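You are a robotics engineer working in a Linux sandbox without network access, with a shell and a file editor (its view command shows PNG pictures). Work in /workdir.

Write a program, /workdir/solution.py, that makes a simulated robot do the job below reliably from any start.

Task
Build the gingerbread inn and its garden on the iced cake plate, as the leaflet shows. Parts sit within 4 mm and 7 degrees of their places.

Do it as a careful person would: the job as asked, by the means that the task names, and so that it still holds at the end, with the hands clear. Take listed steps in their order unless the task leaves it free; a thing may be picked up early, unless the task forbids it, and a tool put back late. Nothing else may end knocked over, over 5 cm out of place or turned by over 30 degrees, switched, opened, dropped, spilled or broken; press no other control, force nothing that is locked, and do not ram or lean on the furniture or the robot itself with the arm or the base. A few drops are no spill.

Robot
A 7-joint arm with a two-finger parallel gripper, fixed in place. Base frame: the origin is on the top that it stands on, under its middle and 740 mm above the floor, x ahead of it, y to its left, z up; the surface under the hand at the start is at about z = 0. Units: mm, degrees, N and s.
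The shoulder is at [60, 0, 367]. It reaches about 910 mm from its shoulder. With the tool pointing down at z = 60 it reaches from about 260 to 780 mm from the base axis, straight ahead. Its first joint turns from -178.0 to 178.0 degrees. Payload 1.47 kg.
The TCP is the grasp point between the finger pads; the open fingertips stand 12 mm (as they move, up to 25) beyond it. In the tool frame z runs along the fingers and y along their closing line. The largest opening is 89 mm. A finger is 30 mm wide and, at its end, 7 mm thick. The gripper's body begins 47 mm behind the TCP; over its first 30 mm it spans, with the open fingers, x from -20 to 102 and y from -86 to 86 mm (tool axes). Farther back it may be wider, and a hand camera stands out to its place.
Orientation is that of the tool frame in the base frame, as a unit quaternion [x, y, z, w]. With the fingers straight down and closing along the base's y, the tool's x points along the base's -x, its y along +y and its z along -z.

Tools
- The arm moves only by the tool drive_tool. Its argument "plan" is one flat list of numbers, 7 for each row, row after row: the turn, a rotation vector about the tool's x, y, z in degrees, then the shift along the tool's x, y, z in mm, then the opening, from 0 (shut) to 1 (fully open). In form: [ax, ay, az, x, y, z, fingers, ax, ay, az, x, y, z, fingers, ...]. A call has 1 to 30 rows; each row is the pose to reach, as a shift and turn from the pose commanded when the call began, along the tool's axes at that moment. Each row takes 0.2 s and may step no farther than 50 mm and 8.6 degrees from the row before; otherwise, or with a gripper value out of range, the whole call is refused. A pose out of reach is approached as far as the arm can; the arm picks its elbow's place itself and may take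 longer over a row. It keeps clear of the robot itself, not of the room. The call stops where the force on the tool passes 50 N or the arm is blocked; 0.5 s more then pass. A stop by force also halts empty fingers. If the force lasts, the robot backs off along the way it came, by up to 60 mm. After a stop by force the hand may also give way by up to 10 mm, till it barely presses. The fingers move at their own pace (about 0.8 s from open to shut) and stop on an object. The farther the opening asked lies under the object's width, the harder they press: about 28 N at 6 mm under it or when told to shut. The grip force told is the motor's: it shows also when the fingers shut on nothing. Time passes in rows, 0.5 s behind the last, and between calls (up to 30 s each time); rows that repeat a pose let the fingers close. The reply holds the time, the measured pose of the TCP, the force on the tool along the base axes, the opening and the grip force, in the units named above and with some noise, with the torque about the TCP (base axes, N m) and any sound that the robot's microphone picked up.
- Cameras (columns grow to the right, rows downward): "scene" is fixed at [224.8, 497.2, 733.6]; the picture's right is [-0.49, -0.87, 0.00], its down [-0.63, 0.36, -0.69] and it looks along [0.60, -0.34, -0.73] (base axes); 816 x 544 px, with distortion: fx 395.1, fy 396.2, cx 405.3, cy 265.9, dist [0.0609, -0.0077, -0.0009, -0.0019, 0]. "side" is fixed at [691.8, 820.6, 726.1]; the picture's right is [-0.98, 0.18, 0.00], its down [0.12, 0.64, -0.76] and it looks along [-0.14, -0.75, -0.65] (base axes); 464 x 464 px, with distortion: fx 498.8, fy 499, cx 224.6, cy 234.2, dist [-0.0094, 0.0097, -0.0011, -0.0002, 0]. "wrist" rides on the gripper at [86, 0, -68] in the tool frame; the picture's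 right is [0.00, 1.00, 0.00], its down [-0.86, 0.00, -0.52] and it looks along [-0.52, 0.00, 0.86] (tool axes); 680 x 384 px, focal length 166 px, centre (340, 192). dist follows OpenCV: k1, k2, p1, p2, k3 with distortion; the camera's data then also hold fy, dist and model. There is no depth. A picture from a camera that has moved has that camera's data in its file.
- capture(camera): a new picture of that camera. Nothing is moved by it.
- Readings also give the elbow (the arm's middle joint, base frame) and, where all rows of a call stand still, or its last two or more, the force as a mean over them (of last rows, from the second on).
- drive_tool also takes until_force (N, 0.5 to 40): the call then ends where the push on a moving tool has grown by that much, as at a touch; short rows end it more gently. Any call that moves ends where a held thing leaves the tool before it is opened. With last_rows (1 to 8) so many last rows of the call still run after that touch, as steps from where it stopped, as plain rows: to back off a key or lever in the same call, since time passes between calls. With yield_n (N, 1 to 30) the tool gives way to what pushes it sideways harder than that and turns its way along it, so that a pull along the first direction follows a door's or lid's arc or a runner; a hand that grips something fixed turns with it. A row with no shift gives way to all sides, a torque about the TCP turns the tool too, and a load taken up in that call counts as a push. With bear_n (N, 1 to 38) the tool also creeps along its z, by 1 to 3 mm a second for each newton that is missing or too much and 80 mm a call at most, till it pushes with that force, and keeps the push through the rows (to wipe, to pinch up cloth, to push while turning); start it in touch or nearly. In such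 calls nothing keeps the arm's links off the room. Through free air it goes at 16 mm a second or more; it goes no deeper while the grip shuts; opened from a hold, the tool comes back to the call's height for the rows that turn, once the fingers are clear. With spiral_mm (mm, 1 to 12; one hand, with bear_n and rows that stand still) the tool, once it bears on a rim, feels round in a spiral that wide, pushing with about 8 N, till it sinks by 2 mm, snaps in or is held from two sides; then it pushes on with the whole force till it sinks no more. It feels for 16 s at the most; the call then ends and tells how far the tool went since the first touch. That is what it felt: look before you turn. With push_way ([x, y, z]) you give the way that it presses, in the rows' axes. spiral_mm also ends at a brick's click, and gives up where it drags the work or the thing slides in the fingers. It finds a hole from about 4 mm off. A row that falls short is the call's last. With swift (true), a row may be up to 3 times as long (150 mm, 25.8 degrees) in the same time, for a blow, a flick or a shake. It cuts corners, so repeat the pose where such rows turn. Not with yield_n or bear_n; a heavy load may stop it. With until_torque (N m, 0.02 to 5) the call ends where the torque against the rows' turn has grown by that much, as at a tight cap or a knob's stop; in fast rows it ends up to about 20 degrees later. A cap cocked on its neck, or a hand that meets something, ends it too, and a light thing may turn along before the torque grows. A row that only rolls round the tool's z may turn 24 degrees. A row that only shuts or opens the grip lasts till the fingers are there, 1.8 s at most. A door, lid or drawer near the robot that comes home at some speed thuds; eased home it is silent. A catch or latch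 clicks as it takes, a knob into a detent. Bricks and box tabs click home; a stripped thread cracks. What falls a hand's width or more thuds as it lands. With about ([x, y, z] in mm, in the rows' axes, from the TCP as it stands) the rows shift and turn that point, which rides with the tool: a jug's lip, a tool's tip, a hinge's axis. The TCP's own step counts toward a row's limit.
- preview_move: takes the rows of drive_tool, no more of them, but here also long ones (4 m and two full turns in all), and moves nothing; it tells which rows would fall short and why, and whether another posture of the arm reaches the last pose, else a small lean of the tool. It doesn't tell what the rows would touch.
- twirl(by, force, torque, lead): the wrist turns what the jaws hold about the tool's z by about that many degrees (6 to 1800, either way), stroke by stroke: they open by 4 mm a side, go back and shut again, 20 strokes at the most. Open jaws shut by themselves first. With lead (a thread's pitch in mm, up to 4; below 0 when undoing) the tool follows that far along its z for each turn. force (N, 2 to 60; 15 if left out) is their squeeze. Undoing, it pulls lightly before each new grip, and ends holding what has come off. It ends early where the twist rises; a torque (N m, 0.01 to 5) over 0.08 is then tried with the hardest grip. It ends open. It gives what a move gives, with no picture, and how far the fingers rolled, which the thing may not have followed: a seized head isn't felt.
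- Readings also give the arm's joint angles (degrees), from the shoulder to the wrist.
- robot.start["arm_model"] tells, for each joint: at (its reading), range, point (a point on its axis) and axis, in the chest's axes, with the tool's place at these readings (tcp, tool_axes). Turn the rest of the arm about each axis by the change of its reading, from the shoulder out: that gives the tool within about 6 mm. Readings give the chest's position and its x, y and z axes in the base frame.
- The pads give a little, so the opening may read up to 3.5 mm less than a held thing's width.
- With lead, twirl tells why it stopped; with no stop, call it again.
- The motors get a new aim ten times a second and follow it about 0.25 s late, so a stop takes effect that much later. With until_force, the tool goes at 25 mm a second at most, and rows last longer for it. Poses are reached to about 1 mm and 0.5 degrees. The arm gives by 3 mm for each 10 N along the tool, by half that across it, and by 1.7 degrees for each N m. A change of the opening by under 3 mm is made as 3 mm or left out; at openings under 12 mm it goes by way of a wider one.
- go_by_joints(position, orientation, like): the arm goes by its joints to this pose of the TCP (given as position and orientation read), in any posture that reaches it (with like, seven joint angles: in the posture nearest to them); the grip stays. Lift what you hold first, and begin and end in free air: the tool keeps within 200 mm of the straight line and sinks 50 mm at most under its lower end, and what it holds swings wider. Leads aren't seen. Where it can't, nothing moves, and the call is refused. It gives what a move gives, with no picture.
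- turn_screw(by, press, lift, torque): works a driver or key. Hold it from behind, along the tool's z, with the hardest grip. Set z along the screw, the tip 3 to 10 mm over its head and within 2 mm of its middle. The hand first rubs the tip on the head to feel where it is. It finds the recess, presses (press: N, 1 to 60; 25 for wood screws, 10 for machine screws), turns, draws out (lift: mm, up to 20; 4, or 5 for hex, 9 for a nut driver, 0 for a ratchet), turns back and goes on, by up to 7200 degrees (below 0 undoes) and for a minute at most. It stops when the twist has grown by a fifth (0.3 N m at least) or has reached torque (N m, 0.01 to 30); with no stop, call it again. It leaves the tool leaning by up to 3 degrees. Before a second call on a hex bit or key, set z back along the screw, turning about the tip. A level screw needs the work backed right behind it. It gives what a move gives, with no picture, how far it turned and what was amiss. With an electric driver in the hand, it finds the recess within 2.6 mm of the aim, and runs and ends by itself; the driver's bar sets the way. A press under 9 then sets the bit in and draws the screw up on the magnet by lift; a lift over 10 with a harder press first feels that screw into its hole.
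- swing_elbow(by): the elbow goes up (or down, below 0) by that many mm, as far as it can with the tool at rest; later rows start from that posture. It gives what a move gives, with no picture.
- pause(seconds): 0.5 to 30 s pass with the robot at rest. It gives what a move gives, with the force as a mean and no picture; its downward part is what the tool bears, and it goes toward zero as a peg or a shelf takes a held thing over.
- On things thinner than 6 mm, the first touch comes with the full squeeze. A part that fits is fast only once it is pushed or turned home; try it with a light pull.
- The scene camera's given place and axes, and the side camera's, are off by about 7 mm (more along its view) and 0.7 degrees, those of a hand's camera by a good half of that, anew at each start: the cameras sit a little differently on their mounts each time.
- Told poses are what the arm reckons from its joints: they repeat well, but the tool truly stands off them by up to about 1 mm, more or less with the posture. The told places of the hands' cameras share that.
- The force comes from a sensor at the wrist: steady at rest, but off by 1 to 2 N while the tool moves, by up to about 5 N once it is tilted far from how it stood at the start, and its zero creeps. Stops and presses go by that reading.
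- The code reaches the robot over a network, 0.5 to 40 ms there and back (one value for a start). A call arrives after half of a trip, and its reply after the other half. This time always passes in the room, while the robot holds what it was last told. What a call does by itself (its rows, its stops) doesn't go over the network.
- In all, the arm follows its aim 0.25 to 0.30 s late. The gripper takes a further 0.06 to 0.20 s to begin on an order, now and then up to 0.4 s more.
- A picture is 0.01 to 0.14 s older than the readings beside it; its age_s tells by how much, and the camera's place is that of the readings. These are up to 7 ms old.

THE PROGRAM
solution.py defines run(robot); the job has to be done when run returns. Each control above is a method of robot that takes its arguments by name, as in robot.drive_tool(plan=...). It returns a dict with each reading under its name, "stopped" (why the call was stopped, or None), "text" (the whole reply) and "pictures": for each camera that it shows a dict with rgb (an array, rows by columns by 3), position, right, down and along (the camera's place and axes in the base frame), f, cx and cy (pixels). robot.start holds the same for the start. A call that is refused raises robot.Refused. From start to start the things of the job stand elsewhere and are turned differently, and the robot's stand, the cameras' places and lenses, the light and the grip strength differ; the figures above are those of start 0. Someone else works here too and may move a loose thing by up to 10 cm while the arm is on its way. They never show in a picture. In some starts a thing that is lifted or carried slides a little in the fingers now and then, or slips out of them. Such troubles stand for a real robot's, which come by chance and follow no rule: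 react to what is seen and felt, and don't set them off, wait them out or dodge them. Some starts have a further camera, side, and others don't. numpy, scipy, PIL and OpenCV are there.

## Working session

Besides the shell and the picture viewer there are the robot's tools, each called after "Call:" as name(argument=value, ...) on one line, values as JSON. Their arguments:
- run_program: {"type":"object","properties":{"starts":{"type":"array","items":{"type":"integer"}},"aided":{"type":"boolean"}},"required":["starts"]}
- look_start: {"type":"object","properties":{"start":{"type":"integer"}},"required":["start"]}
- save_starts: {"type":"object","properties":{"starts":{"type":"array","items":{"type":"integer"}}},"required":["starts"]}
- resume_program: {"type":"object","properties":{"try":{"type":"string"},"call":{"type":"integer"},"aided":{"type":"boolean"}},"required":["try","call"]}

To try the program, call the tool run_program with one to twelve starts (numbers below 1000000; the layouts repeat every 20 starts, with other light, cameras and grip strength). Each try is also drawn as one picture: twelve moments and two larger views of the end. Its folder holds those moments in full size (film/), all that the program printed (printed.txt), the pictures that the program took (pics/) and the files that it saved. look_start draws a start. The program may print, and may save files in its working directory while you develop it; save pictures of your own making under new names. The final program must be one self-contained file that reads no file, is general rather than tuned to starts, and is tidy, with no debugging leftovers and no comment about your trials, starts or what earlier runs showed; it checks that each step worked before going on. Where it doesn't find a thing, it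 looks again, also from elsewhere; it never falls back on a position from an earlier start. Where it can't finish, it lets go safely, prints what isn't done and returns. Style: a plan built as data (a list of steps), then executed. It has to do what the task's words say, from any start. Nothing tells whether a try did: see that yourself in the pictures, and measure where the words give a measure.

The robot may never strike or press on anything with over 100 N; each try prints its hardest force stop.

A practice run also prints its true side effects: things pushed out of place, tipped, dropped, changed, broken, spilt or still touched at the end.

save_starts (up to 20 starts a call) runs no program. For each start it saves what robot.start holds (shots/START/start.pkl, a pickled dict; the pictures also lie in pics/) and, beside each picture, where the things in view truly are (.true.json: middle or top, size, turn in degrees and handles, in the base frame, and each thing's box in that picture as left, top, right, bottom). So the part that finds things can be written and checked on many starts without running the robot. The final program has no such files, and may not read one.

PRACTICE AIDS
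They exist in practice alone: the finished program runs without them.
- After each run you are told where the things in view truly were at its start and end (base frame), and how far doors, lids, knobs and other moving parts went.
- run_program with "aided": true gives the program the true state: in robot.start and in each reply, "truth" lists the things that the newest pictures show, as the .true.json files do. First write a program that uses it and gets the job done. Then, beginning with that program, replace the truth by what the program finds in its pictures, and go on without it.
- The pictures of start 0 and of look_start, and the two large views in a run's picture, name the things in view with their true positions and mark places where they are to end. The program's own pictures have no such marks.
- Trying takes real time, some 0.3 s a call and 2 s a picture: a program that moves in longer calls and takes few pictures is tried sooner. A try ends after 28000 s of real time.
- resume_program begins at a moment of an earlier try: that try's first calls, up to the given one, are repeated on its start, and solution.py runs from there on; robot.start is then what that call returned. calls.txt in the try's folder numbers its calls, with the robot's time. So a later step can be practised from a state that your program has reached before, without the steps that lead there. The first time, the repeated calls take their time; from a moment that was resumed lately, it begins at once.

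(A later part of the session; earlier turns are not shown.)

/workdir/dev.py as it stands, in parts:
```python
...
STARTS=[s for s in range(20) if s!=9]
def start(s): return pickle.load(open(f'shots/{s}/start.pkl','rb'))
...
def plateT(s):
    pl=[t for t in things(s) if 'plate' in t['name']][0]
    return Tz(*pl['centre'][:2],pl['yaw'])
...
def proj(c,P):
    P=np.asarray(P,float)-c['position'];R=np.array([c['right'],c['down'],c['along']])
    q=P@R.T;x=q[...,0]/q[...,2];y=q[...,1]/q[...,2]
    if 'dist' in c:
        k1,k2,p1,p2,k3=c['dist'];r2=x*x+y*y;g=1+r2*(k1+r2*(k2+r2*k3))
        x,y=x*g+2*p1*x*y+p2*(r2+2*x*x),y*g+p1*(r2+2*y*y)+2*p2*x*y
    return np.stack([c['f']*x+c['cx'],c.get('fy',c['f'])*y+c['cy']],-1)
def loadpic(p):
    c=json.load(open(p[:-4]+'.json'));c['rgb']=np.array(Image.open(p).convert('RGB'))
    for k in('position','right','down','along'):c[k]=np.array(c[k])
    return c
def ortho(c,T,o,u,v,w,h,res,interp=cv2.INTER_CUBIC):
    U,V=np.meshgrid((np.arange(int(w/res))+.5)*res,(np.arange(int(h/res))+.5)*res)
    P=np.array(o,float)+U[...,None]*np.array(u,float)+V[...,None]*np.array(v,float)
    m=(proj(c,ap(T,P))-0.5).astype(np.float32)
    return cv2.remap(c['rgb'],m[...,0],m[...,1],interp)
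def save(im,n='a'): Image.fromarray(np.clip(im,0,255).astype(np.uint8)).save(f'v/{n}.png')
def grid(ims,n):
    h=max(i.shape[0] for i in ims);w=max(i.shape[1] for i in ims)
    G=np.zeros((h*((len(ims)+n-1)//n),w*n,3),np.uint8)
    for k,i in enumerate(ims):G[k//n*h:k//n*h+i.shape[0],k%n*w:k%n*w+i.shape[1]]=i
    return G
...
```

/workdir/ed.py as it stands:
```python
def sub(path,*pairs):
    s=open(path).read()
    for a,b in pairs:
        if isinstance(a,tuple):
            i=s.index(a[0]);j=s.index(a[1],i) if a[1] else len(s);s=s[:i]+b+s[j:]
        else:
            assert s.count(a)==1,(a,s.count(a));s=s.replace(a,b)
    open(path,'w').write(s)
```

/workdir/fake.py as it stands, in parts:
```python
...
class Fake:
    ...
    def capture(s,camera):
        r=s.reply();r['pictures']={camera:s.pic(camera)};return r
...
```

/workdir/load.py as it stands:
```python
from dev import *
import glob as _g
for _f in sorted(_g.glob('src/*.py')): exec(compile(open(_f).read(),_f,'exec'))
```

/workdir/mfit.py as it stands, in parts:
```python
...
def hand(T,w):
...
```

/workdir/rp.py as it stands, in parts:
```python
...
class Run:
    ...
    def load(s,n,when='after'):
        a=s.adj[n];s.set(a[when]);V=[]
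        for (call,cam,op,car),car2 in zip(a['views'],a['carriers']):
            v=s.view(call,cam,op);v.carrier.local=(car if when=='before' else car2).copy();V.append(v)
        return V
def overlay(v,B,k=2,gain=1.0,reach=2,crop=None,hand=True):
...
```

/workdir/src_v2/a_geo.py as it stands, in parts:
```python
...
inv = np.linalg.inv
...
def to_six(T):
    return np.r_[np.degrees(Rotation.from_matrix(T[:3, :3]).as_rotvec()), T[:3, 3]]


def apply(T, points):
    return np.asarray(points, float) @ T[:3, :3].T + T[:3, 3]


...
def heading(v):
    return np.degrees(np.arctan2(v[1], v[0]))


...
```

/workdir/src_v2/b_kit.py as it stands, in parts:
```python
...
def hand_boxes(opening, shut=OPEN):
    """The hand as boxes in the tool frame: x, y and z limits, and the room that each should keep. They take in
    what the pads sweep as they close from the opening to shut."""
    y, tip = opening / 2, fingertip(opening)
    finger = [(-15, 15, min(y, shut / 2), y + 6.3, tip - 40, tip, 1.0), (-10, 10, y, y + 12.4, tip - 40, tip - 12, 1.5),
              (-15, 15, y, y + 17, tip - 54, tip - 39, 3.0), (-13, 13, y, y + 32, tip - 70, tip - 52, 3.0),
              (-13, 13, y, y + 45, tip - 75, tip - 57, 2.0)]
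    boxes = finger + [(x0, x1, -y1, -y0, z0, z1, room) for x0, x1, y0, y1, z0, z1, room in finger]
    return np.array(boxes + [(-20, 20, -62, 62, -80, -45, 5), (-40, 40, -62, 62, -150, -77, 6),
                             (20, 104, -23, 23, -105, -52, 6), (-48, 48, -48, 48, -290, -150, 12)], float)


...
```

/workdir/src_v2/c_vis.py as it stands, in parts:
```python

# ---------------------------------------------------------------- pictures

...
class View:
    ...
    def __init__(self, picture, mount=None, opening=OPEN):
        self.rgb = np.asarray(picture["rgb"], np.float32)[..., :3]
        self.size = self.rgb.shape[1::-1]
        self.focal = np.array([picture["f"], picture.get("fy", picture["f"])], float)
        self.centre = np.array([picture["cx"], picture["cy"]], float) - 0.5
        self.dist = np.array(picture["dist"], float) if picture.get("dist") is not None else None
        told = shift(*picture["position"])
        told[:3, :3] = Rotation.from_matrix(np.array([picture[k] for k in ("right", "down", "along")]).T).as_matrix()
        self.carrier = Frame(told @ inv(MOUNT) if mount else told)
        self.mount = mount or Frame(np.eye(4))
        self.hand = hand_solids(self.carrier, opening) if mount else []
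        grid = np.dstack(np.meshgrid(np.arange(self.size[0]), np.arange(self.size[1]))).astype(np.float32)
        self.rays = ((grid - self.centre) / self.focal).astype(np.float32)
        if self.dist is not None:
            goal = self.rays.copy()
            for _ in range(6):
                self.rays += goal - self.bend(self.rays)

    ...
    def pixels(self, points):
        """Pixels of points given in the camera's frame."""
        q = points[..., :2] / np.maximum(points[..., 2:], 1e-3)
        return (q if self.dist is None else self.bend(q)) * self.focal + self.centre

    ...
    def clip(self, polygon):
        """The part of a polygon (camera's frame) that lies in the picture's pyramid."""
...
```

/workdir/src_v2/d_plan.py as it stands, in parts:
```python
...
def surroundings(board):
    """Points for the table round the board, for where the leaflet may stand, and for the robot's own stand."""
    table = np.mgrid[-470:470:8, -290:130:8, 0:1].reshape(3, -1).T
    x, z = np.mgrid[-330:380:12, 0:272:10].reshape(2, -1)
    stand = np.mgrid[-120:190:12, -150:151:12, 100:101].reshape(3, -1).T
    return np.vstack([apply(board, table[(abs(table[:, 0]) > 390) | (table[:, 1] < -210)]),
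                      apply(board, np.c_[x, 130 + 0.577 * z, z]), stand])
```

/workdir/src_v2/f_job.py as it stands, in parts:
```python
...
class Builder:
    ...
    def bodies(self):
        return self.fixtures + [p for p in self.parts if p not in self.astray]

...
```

Call:
run_program(starts=[0], aided=true)

```text
start 0: the program ran to its end; ended at 33 s after 20 calls; force stops 0; side effects: none; picture: runs/020_start0/film.png
truly, at the start (base frame, mm): iced cake plate middle [559.0, 43.0, 29.0], turned 135.0 degrees; gingerbread side wall middle [838.0, -76.0, 44.0], turned 135.0 degrees; gingerbread gable middle [689.0, -222.0, 77.0], turned 135.0 degrees; gingerbread roof middle [764.0, -149.0, 62.0], turned 135.0 degrees; split fir biscuit middle [372.0, 174.0, 52.0], turned 135.0 degrees; pointed fir biscuit middle [335.0, 138.0, 60.0], turned 135.0 degrees; gingerbread fence middle [402.0, 218.0, 32.0], turned 135.0 degrees; gingerbread side wall middle [875.0, -40.0, 44.0], turned 135.0 degrees; gingerbread gable middle [727.0, -186.0, 77.0], turned 135.0 degrees; gingerbread roof middle [801.0, -113.0, 62.0], turned 135.0 degrees; split fir biscuit middle [302.0, 246.0, 52.0], turned 135.0 degrees; pointed fir biscuit middle [265.0, 209.0, 60.0], turned 135.0 degrees; gingerbread fence middle [439.0, 254.0, 32.0], turned 135.0 degrees; gingerbread sign middle [342.0, 299.0, 45.0], turned 135.0 degrees; short peppermint stick middle [621.0, 223.0, 44.0], turned 135.0 degrees; short peppermint stick middle [582.0, 262.0, 44.0], turned 135.0 degrees
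truly, at the end (base frame, mm): iced cake plate middle [559.0, 43.0, 29.0], turned 135.0 degrees; gingerbread side wall middle [838.0, -76.0, 44.0], turned 135.0 degrees; gingerbread gable middle [689.0, -222.0, 77.0], turned 135.0 degrees; gingerbread roof middle [764.0, -149.0, 62.0], turned 135.0 degrees; split fir biscuit middle [372.0, 174.0, 52.0], turned 135.0 degrees; pointed fir biscuit middle [335.0, 138.0, 60.0], turned 135.0 degrees; gingerbread fence middle [402.0, 218.0, 32.0], turned 135.0 degrees; gingerbread side wall middle [875.0, -40.0, 44.0], turned 135.0 degrees; gingerbread gable middle [727.0, -186.0, 77.0], turned 135.0 degrees; gingerbread roof middle [801.0, -113.0, 62.0], turned 135.0 degrees; split fir biscuit middle [302.0, 246.0, 52.0], turned 135.0 degrees; pointed fir biscuit middle [265.0, 209.0, 60.0], turned 135.0 degrees; gingerbread fence middle [439.0, 254.0, 32.0], turned 135.0 degrees; gingerbread sign middle [342.0, 299.0, 45.0], turned 135.0 degrees; short peppermint stick middle [621.0, 223.0, 44.0], turned 135.0 degrees; short peppermint stick middle [582.0, 262.0, 44.0], turned 135.0 degrees
```

```bash
cd /workdir; cat > hd.py <<'E'
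from load import *
ims=[]
for T,c,w in pickle.load(open('runs/020_start0/hand.pkl','rb')):
    c={k:np.array(v) if isinstance(v,list) else v for k,v in c.items()}
    e=apply(inv(T),c['position']);print(e,heading(e))
    h=np.radians(heading(e));u=np.array([-np.sin(h),np.cos(h),0])
    im=ortho(c,T,-130*u+(0,0,-290),u,(0,0,1),260,320,0.6)
    k=im.copy()
    for b in hand_boxes(w):
        P=np.array(list(itertools.product(b[0:2],b[2:4],b[4:6])));n=np.array([np.cos(h),np.sin(h),0])
        Q=e+(P-e)*((e@n)/((e-P)@n))[:,None];q=np.c_[(Q@u+130)/.6,(Q[:,2]+290)/.6]
        cv2.polylines(im,[cv2.convexHull(np.int32(q))],True,(255,0,0),1)
    cv2.putText(im,f'{heading(e):.0f}',(5,20),0,.7,(255,255,0),2);ims.append(im)
save(grid(ims,3))
E
python3 hd.py
```

```text
[ -29.73 -328.02 -110.92] -95.17841925531997
[ 211.34 -252.69 -111.03] -50.09199419757787
[ 328.39  -28.99 -109.89] -5.045743778147217
[ 253.48  210.76 -110.55] 39.74258974838877
[ 161.91  286.8  -109.37] 60.55444729237089
[-252.33 -211.7  -110.23] -140.0038549670388
[-328.66   28.99 -109.71] 174.95979387703824
[-211.78  253.14 -111.87] 129.91595829370513
[ -85.21  319.77 -108.58] 104.92065679515859
```

View /workdir/v/a.png

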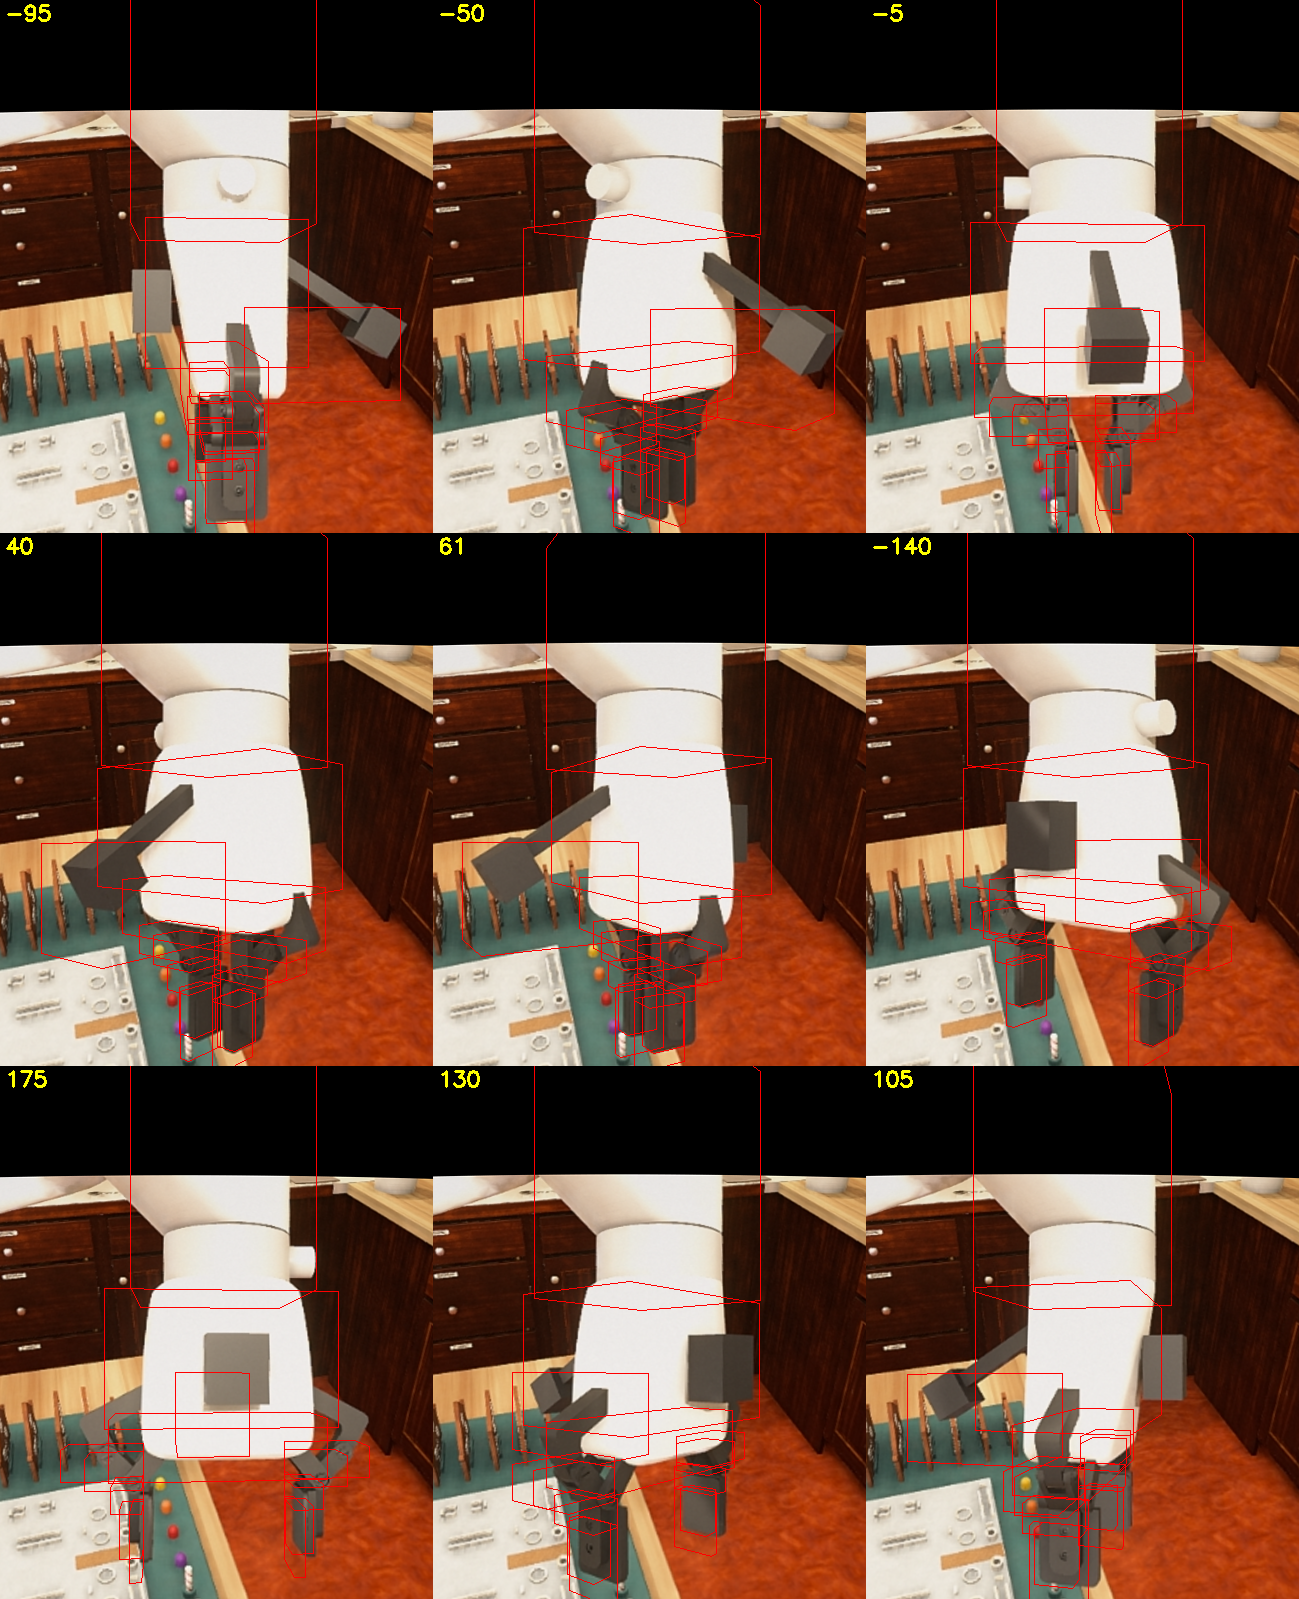

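```bash
cd /workdir; export OMP_NUM_THREADS=1; python3 - <<'E'
from ed import sub
sub('src/b_kit.py',("""(20, 104, -23, 23, -105, -52, 6), (-48, 48, -48, 48, -290, -150, 12)], float)""","""(20, 107, -18, 18, -128, -54, 6), (-56, -30, -19, 19, -118, -79, 5),
                             (-48, 48, -48, 48, -290, -150, 12)], float)"""))
E
cat > ih.py <<'E'
from rp import *
def fit_of(R,call): return next(n for n,a in enumerate(R.adj) if a['views'][0][0]==call)
if __name__=='__main__':
    ims=[]
    for name,call in [('018_start25',58),('018_start25',124),('018_start22',38),('018_start22',141),('018_start22',475),('018_start27',108),('018_start23',476),('018_start35',71),('018_start36',23),('018_start36',182)]:
        R=Run(name);v=R.load(fit_of(R,call))[0];b=R.b;held=[p for p in b.parts if p.parent is b.arm.hand][0]
        im=cv2.resize(np.clip(v.rgb*1.5,0,255).astype(np.uint8),None,fx=2,fy=2,interpolation=cv2.INTER_CUBIC)
        q=apply(inv(v.pose)@held.pose,held.shape.points)
        for u in v.pixels(q[q[:,2]>5]): cv2.circle(im,(int((u[0]+.5)*2),int((u[1]+.5)*2)),2,(0,255,255),-1)
        ims.append(im[:,520:840])
    save(grid(ims,5))
E
python3 ih.py
```

```text
(no output)
```

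View /workdir/v/a.png

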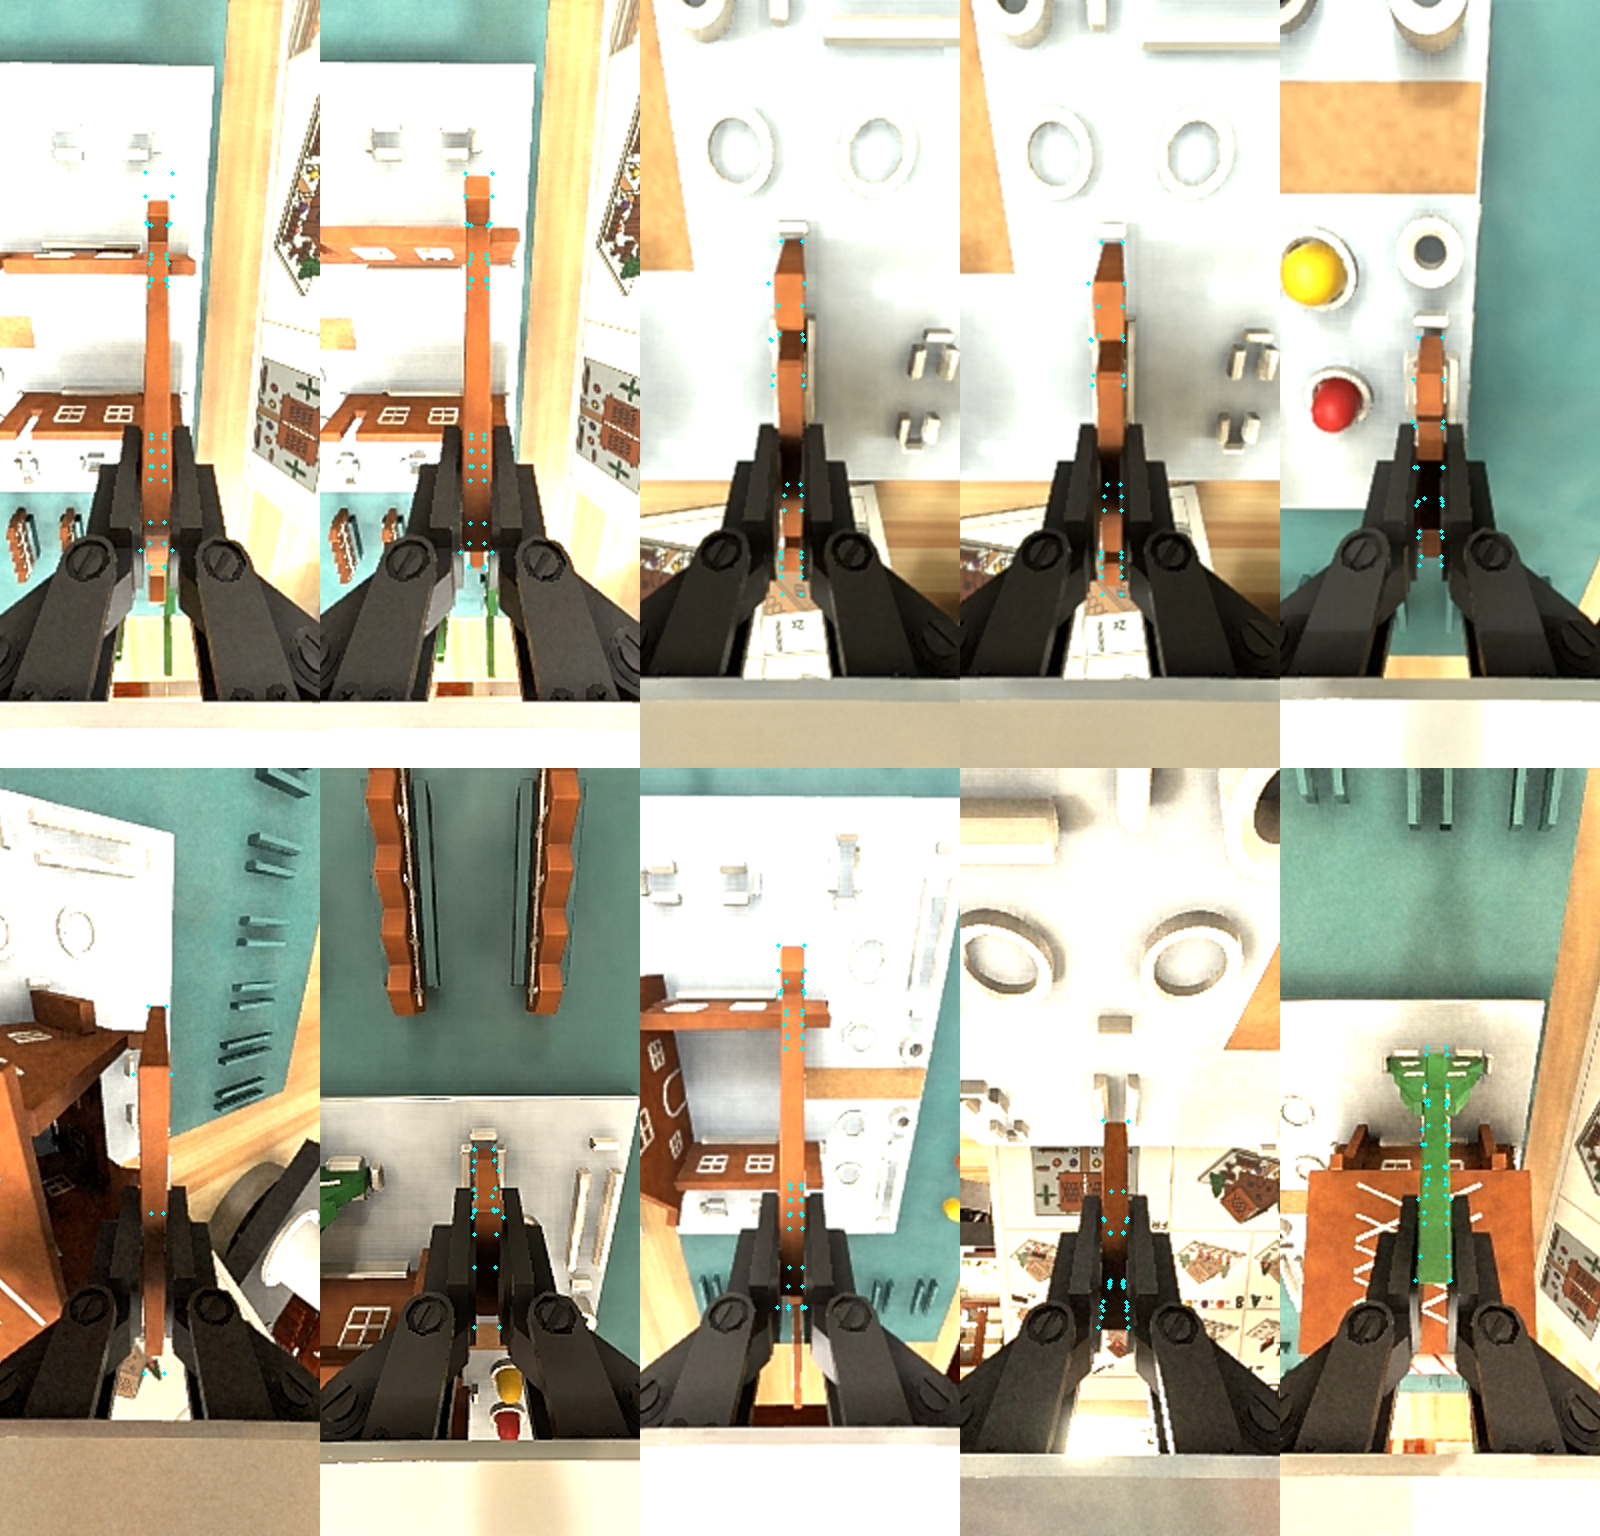

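```bash
cd /workdir; for d in runs/01[3-8]*; do awk -v d=$d '/\] pick /{p=$0; n=0} /drive/{n++} /left the|has left|slipp|no longer/ && /drive/{print d, substr(p,1,45), "drive#" n, substr($0,1,100)}' $d/log.txt; done; grep -h "" runs/01[678]*/printed.txt | sort | uniq -c | sort -rn | head -30; grep -n -A14 "pick sign" runs/018_start35/log.txt | head -60 | cut -c1-330
```

```text
runs/018_start23 [175  334.3] pick roof#3 c4 tool[  0.   -0.   drive#6 [182  348.3]     drive n22  at [-245.6   -5.   171.8] F [ 0.2  0.3 -0.1] w 3.2 g 0.0 J [-65  -6 -20 
runs/018_start32 [164  326.2] pick roof#2 c17 tool[-28.2  -0.  drive#5 [170  339.2]     drive n6  at [-272.3  -61.7  149. ] F [-0.   0.4 -0.6] w 3.1 g 0.1 J [  7  64 -26  
runs/018_start35 [334  622.6] pick sign#12 c4 tool[ 0.  12.    drive#7 [342  641.9]     drive n14  at [167.7 -36.6 148.3] F [-0.1  0.7 -0. ] w 3.1 g 0.1 J [-72  39  28 101
     13 Step 8, gumdrop: the part didn't go home.
      9 Step 3, gable: the part didn't go home.
      9 Step 2, wall: the part didn't go home.
      6 Step 9, sign: the sign lies where the fingers can't take it.
      6 Step 11, stick: a part isn't where it was.
      4 Step 5, ridge: the move was cut short.
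      4 Step 5, ridge: it found no way there; nothing moved.
      4 Step 2, wall: the part didn't go back into its holder.
      3 Step 8, gumdrop: a part isn't where it was.
      2 Step 9, sign: the part didn't go home.
      2 Step 10, fence: the part didn't go home.
      1 Step 9, sign: the move was cut short.
      1 Step 5, ridge: the fingers met something.
      1 Step 4, roof: the part has left the fingers.
      1 Step 4, roof: the part didn't go home.
      1 Step 4, roof: the move was cut short.
      1 Not done: wall (step 2), wall (step 2), gable (step 3), gable (step 3), roof (step 4), roof (step 4), ridge (step 5), split fir (step 6), split fir (step 6), pointed fir (step 7), pointed fir (step 7), gumdrop (step 8), gumdrop (step 8), gumdrop (step 8), gumdrop (step 8), sign (step 9), fence (step 10), fence (step 10), stick (step 11), stick (step 11)
      1 Not done: the wall no longer seems to sit at its place.
      1 Not done: sign (step 9), fence (step 10), fence (step 10), stick (step 11), stick (step 11)
      1 Not done: gable (step 3), gable (step 3), roof (step 4), roof (step 4), ridge (step 5), split fir (step 6), split fir (step 6), pointed fir (step 7), pointed fir (step 7), gumdrop (step 8), gumdrop (step 8), gumdrop (step 8), gumdrop (step 8), sign (step 9), fence (step 10), fence (step 10), stick (step 11), stick (step 11)
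      1 Not done: ['ridge', 'split fir', 'split fir', 'pointed fir', 'pointed fir', 'gumdrop', 'gumdrop', 'gumdrop', 'gumdrop', 'sign', 'fence', 'fence', 'stick', 'stick']
      1 <run_path>.Trouble: the move was cut short
      1   File "solution.py", line 1254, in view_from
      1   File "solution.py", line 1208, in travel
      1   File "solution.py", line 1195, in fly
      1   File "solution.py", line 1163, in expect
      1     ~~~~~~~~~~~~~~^^^^^^^^^^^^^^^^^^^^^^^^^^^^^^^^^^^^^^^^^^^
      1     ~~~~~~~~~~~^^^^^^^^^^^^^^^^^^
      1     ~~~~~~~~^^^^^^
      1     self.travel(within(goal, 15))
459:[334  622.6] pick sign#12 c4 tool[ 0.  12.   0.  -0.9  0.  48.6]
460-[335  629.8]     drive n30  at [336.4 -25.7 142.3] F [ 0.1  0.9 -0.1] w 49.6 g 0.1 J [-48  62  22  58 -15  53 -32]  
461-[336  631.0]     drive n3  at [336.7 -24.5 126.6] F [ 0.1  0.5 -0.1] w 49.6 g 0.0 J [-48  63  22  59 -15  51 -32]  
462-[337  631.0]   fit66 sign#12 [ 0.   0.   0.2  0.4  0.  -0. ] (44, 46) 0.1s
463-[338  632.5]     drive n4  at [337.  -24.8 107.9] F [0.3 0.8 0.1] w 21.7 g 0.0 J [-48  65  22  59 -15  49 -32]  
464-[339  635.7]     drive n13 {'until_force': 5} at [337.2 -25.3  62.1] F [ 0.   0.7 -0.3] w 21.7 g 0.1 J [-47  71  20  56 -15  47 -34]  
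465-[339  635.7] SHARES 44/46 fen:0.75 fen:0.87 sig*:0.88
466-[340  637.2]     drive n3  at [337.3 -25.4  62.1] F [ 0.   0.5 -0.1] w 7.8 g 10.9 J [-47  71  20  56 -15  47 -34]  
467-[341  639.4]     drive n8  at [337.1 -24.7 108.4] F [ 0.   0.5 -0.5] w 7.8 g 10.3 J [-48  65  23  58 -17  50 -32]  
468-[341  639.4] put sign@[128.  -39.5] c4 tool[ 0.  12.   0.  -0.9  0.  48.6]
469-[342  641.9]     drive n14  at [167.7 -36.6 148.3] F [-0.1  0.7 -0. ] w 3.1 g 0.1 J [-72  39  28 101 -14  37 -42] stopped in row 9: the held thing left the tool; the commanded pose is  
470-[342  641.9] !! TROUBLE in put the move was cut short
471-[342  641.9] doubt sign#12
472-[342  641.9] search sign#12
473-[343  644.0]     drive n8  at [168.  -36.  198.1] F [ 0.   0.4 -0.1] w 3.1 g 0.0 J [-73  34  30 100 -11  42 -43]  
```

```bash
cd /workdir; export OMP_NUM_THREADS=1; sed -n 473,520p runs/018_start35/log.txt | grep -v drive | cut -c1-200; python3 - <<'E'
from rp import *
R=Run('018_start35');V=R.load(68);p=R.F['sign#12'];print(to_six(p.local),p.local)
save(grid([overlay(v,R.b.bodies(),crop=(200,60,480,300),gain=1.3) for v in V],3))
E
```

```text
[344  648.7] DETOUR 2 direct 3 best 3 0.1s
[345  648.7]       truth-model: sign#12 [-133.7   -7.1  -11.5] tilt 76/0 yaw 1
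[347  653.8]       truth-model: sign#12 [-133.7   -7.1  -11.5] tilt 76/0 yaw 1
[349  658.8]       truth-model: sign#12 [-133.7   -7.1  -11.5] tilt 76/0 yaw 1
[349  658.8] recognise sign#12 
[349  658.8]   fit67 sign#12 [ 0.9  1.5  0.5  2.7  0.8 -0.6] (100, 118) 0.6s
[354  675.4] DETOUR 2 direct 3 best 2 0.1s
[355  675.4] recognise sign#12 
[355  675.4]   fit68 sign#12 [-0.1  1.3 -1.   1.1 -0.   0.8] (136, 145) 0.5s
[355  675.4] stand_up sign#12
[355  675.4] !! TROUBLE in stand_up the sign lies where the fingers can't take it
[355  675.4] doubt sign#12
[355  675.4] search sign#12
[356  684.3] DETOUR 4 direct 4 best 3 0.2s
[357  684.3]       truth-model: sign#12 [-133.7   -7.1  -11.5] tilt 76/0 yaw 1
[359  689.4]       truth-model: sign#12 [-133.7   -7.1  -11.5] tilt 76/0 yaw 1
[361  694.4]       truth-model: sign#12 [-133.7   -7.1  -11.5] tilt 76/0 yaw 1
[361  694.4] recognise sign#12 
[361  694.4]   fit69 sign#12 [-0.1 -2.6 -0.9 -2.  -0.2 -0.3] (89, 107) 0.6s
[366  710.9] DETOUR 3 direct 3 best 2 0.2s
[367  710.9] recognise sign#12 
[367  710.9]   fit70 sign#12 [ 0.5  1.2 -0.1  0.9  0.2  0.5] (127, 142) 0.5s
[367  710.9] stand_up sign#12
[367  710.9] !! TROUBLE in stand_up the sign lies where the fingers can't take it
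[367  710.9] doubt sign#12
[367  710.9] search sign#12
[368  719.9] DETOUR 5 direct 5 best 4 0.3s
[369  719.9]       truth-model: sign#12 [-133.7   -7.1  -11.5] tilt 76/0 yaw 1
[371  724.9]       truth-model: sign#12 [-133.7   -7.1  -11.5] tilt 76/0 yaw 1
[373  730.0]       truth-model: sign#12 [-133.7   -7.1  -11.5] tilt 76/0 yaw 1
[373  730.0] recognise sign#12 
[373  730.0]   fit71 sign#12 [ 0.5  0.2 -0.3  2.8  0.4 -0.2] (97, 111) 0.5s
[ 110.21    1.46 -141.68  231.89  -30.67   25.39] [[ -0.25   0.02  -0.97 231.89]
 [  0.    -1.    -0.02 -30.67]
 [ -0.97  -0.01   0.25  25.39]
 [  0.     0.     0.     1.  ]]
```

View /workdir/v/a.png

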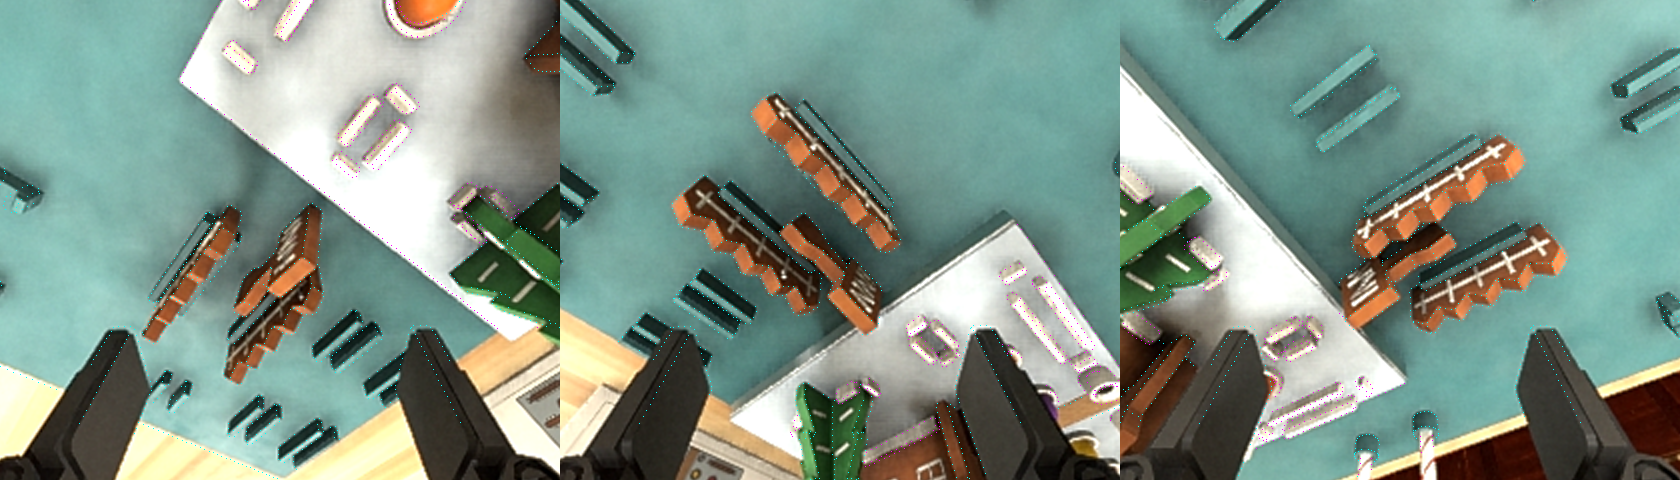

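```bash
cd /workdir; export OMP_NUM_THREADS=1; python3 - <<'E'
from rp import *
R=Run('018_start25');R.load(12);b=R.b
ims=[]
for f in sorted(glob.glob(R.dir+'/pics/000_s*.png')):
    c=loadpic(f);im=cv2.resize(c['rgb'],None,fx=2,fy=2,interpolation=cv2.INTER_CUBIC)
    S=surroundings(b.board.pose);S=S[S[:,2]>1]
    for u in proj(c,S[::3]): cv2.circle(im,(int(u[0]*2),int(u[1]*2)),1,(0,255,255),-1)
    W=apply(b.plate.pose,[(-277,42,58),(-277,42,250),(-221.6,225.8,250),(-221.6,225.8,0),(-221.6,225.8,250),(3,81,250),(3,81,118)])
    cv2.polylines(im,[np.int32(proj(c,W)*2)],False,(255,0,0),2);ims.append(im)
save(ims[0])
E
```

```text
(no output)
```

View /workdir/v/a.png

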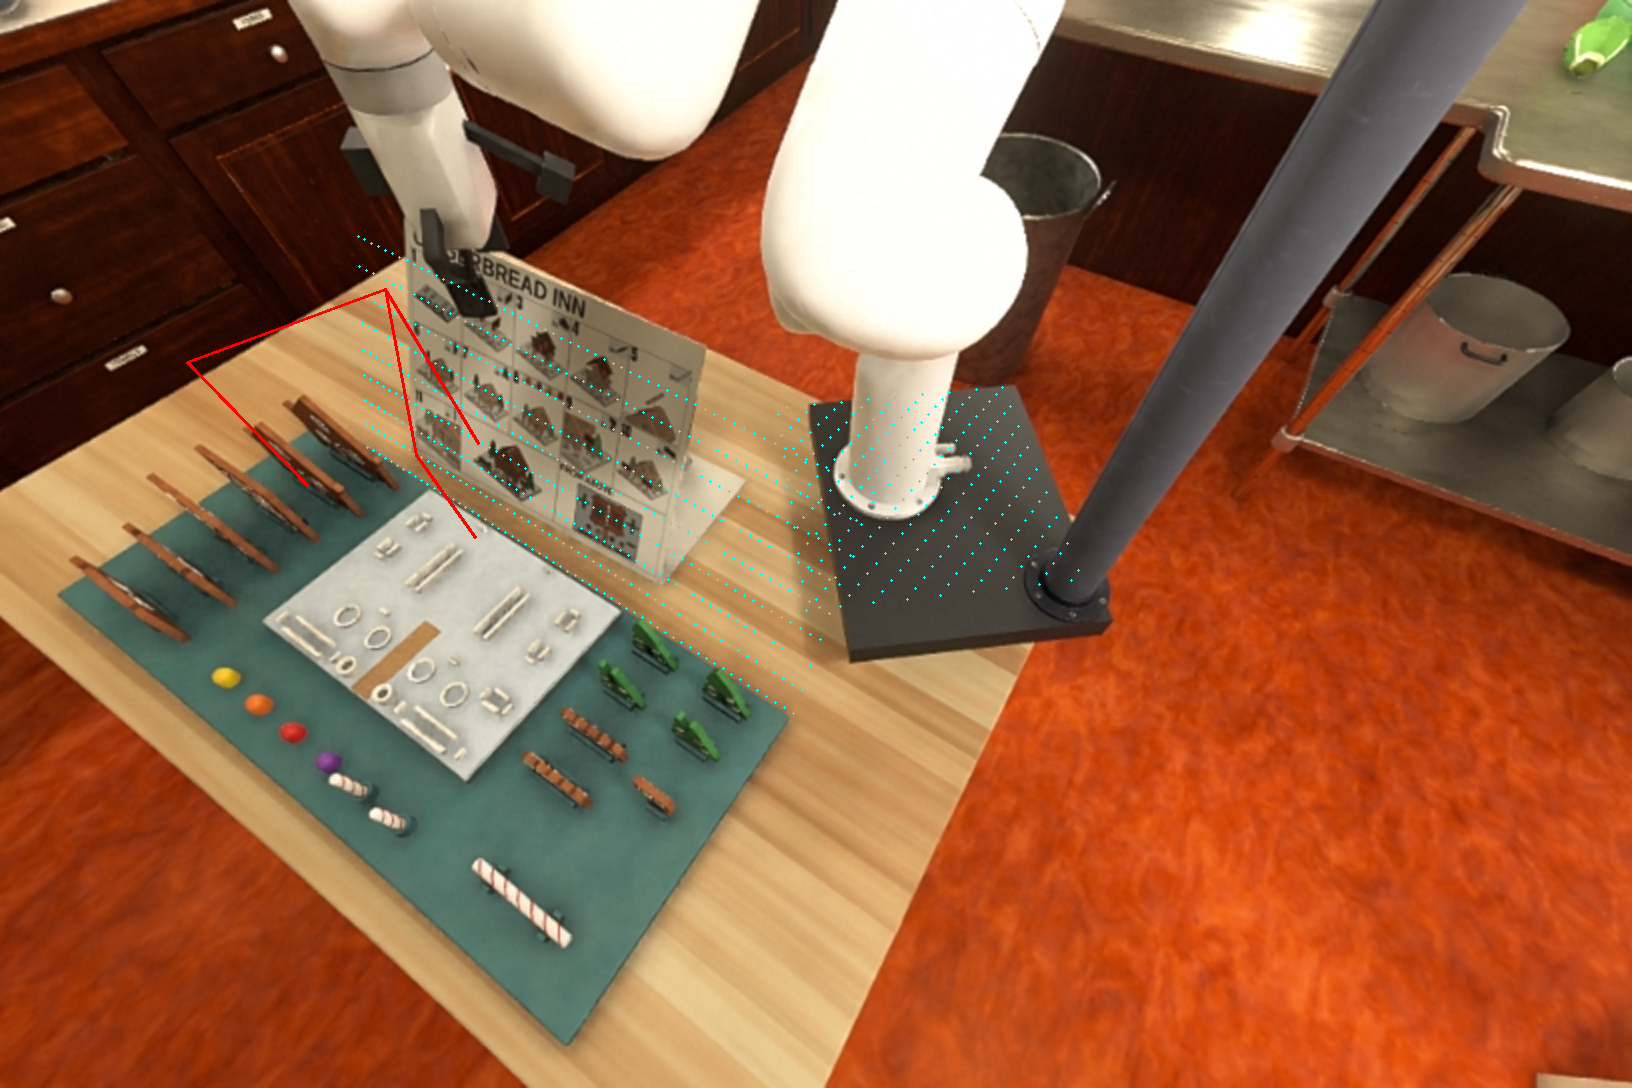

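```bash
cd /workdir; export OMP_NUM_THREADS=1; python3 - <<'E'
from load import *
ims=[]
for s in STARTS:
    c=start(s)['pictures']['scene'];c={k:np.array(v) if isinstance(v,list) else v for k,v in c.items()}
    P=plateT(s)
    im=ortho(c,P,(-450,130+.577*420,420),(1,0,0),(0,-.577,-1),900,440,2.25).copy()
    cv2.rectangle(im,(int(120/2.25),int(150/2.25)),(int(830/2.25),int(420/2.25)),(0,255,255),1)
    cv2.line(im,(0,int(80/2.25)),(400,int(80/2.25)),(255,0,255),1)
    cv2.putText(im,str(s),(3,15),0,.6,(255,255,0),2);ims.append(im)
save(grid(ims,4))
E
```

```text
(no output)
```

View /workdir/v/a.png

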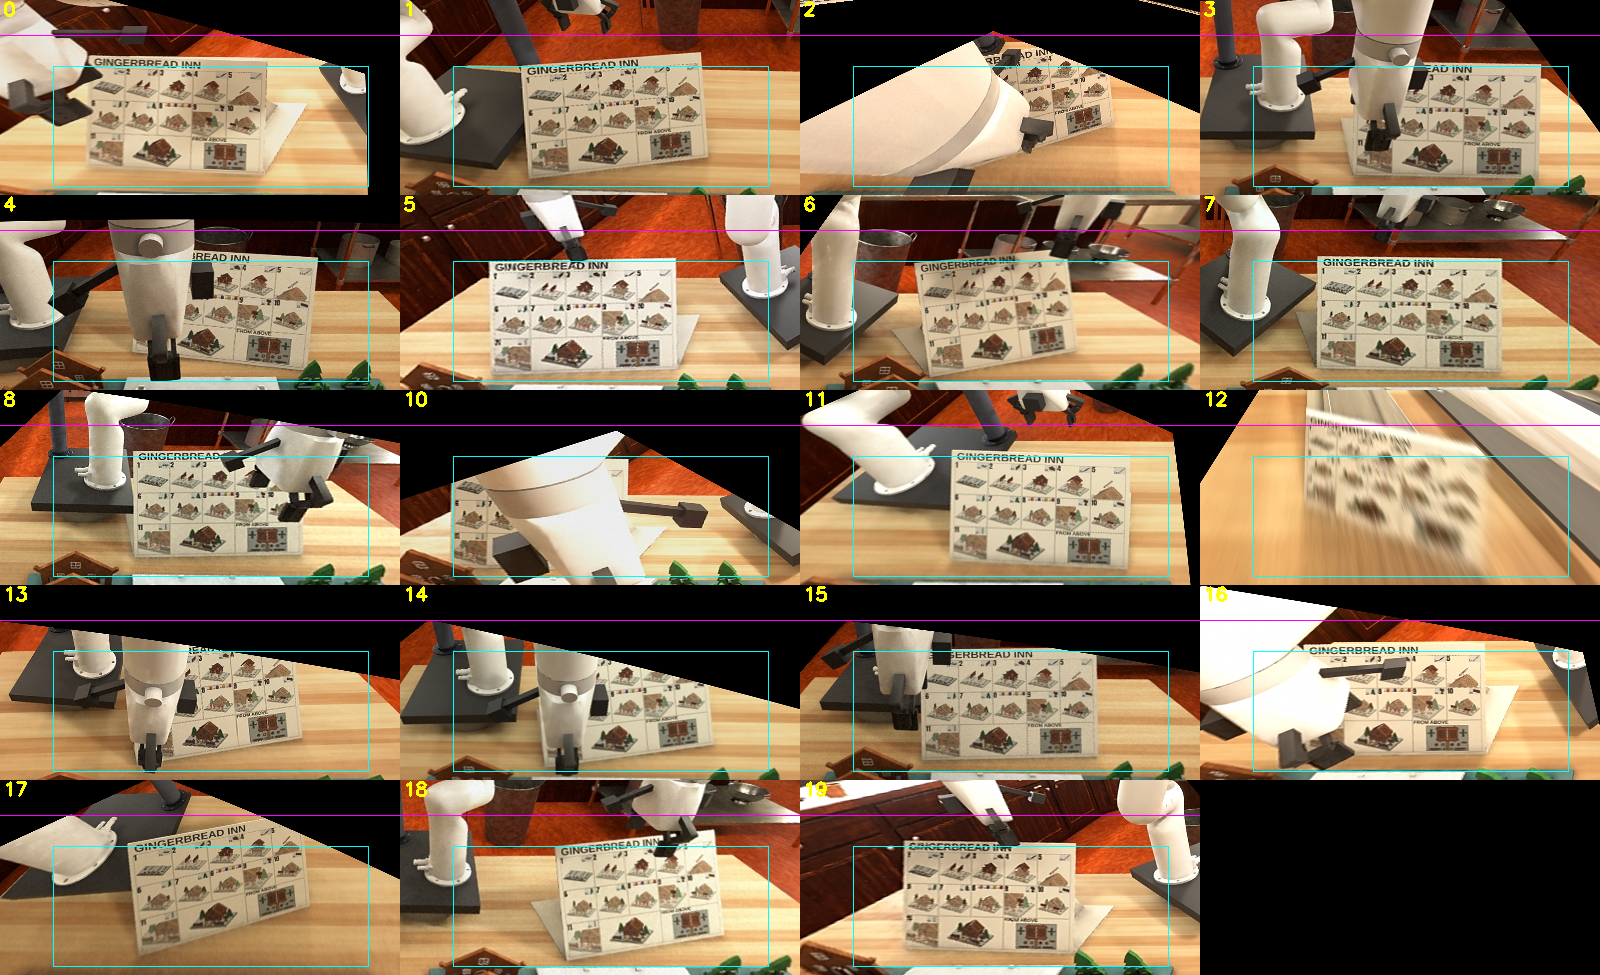

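```bash
cd /workdir; cat > solution.py <<'E'
def run(robot):
    for cam in ('wrist','scene'):
        r = robot.capture(camera=cam)
        print([(t['centre'], t['tilt'], t['yaw']) for t in r['truth'] if 'gable' in t['name']], robot.start['position'])
E
```

```text
(no output)
```

Call:
resume_program(try="018_start25", call=54, aided=true)

```text
start 25: the program ran to its end; ended at 136 s after 2 calls; force stops 0; side effects: ginger gable1 is still touched; picture: runs/021_start25/film.png
truly, at the start (base frame, mm): iced cake plate middle [579.0, 84.0, 29.0], turned 140.0 degrees; gingerbread side wall middle [867.0, -10.0, 44.0], turned 140.0 degrees; gingerbread gable middle [733.0, -169.0, 77.0], turned 140.0 degrees; gingerbread roof middle [800.0, -89.0, 62.0], turned 140.0 degrees; split fir biscuit middle [381.0, 198.0, 52.0], turned 140.0 degrees; pointed fir biscuit middle [347.0, 158.0, 60.0], turned 140.0 degrees; gingerbread fence middle [407.0, 244.0, 32.0], turned 140.0 degrees; gingerbread side wall middle [901.0, 30.0, 44.0], turned 140.0 degrees; gingerbread gable middle [766.0, -129.0, 77.0], turned 140.0 degrees; gingerbread roof middle [833.0, -50.0, 62.0], turned 140.0 degrees; split fir biscuit middle [305.0, 263.0, 52.0], turned 140.0 degrees; pointed fir biscuit middle [271.0, 223.0, 60.0], turned 140.0 degrees; gingerbread fence middle [441.0, 284.0, 32.0], turned 140.0 degrees; gingerbread sign middle [340.0, 319.0, 45.0], turned 140.0 degrees; short peppermint stick middle [624.0, 268.0, 44.0], turned 140.0 degrees; short peppermint stick middle [582.0, 304.0, 44.0], turned 140.0 degrees
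truly, at the end (base frame, mm): iced cake plate middle [579.0, 84.0, 29.0], turned 140.0 degrees; gingerbread side wall middle [598.0, 21.0, 60.0], turned -130.0 degrees; gingerbread gable middle [733.0, -169.0, 77.0], turned 140.0 degrees; gingerbread roof middle [800.0, -89.0, 62.0], turned 140.0 degrees; split fir biscuit middle [381.0, 198.0, 52.0], turned 140.0 degrees; pointed fir biscuit middle [347.0, 158.0, 60.0], turned 140.0 degrees; gingerbread fence middle [407.0, 244.0, 32.0], turned 140.0 degrees; gingerbread side wall middle [515.0, 93.0, 60.0], turned 50.0 degrees; gingerbread gable middle [599.0, -237.0, 314.0], turned -116.0 degrees; gingerbread roof middle [833.0, -50.0, 62.0], turned 140.0 degrees; split fir biscuit middle [305.0, 263.0, 52.0], turned 140.0 degrees; pointed fir biscuit middle [271.0, 223.0, 60.0], turned 140.0 degrees; gingerbread fence middle [441.0, 284.0, 32.0], turned 140.0 degrees; gingerbread sign middle [340.0, 319.0, 45.0], turned 140.0 degrees; short peppermint stick middle [624.0, 268.0, 44.0], turned 140.0 degrees; short peppermint stick middle [582.0, 304.0, 44.0], turned 140.0 degrees
[([733.0, -169.0, 77.0], 0, 140.0), ([599.0, -237.0, 314.0], 18, -116.0)] [603.1, -229.7, 363.0]
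[([733.0, -169.0, 77.0], 0, 140.0), ([599.0, -237.0, 314.0], 18, -116.0)] [603.1, -229.7, 363.0]
```

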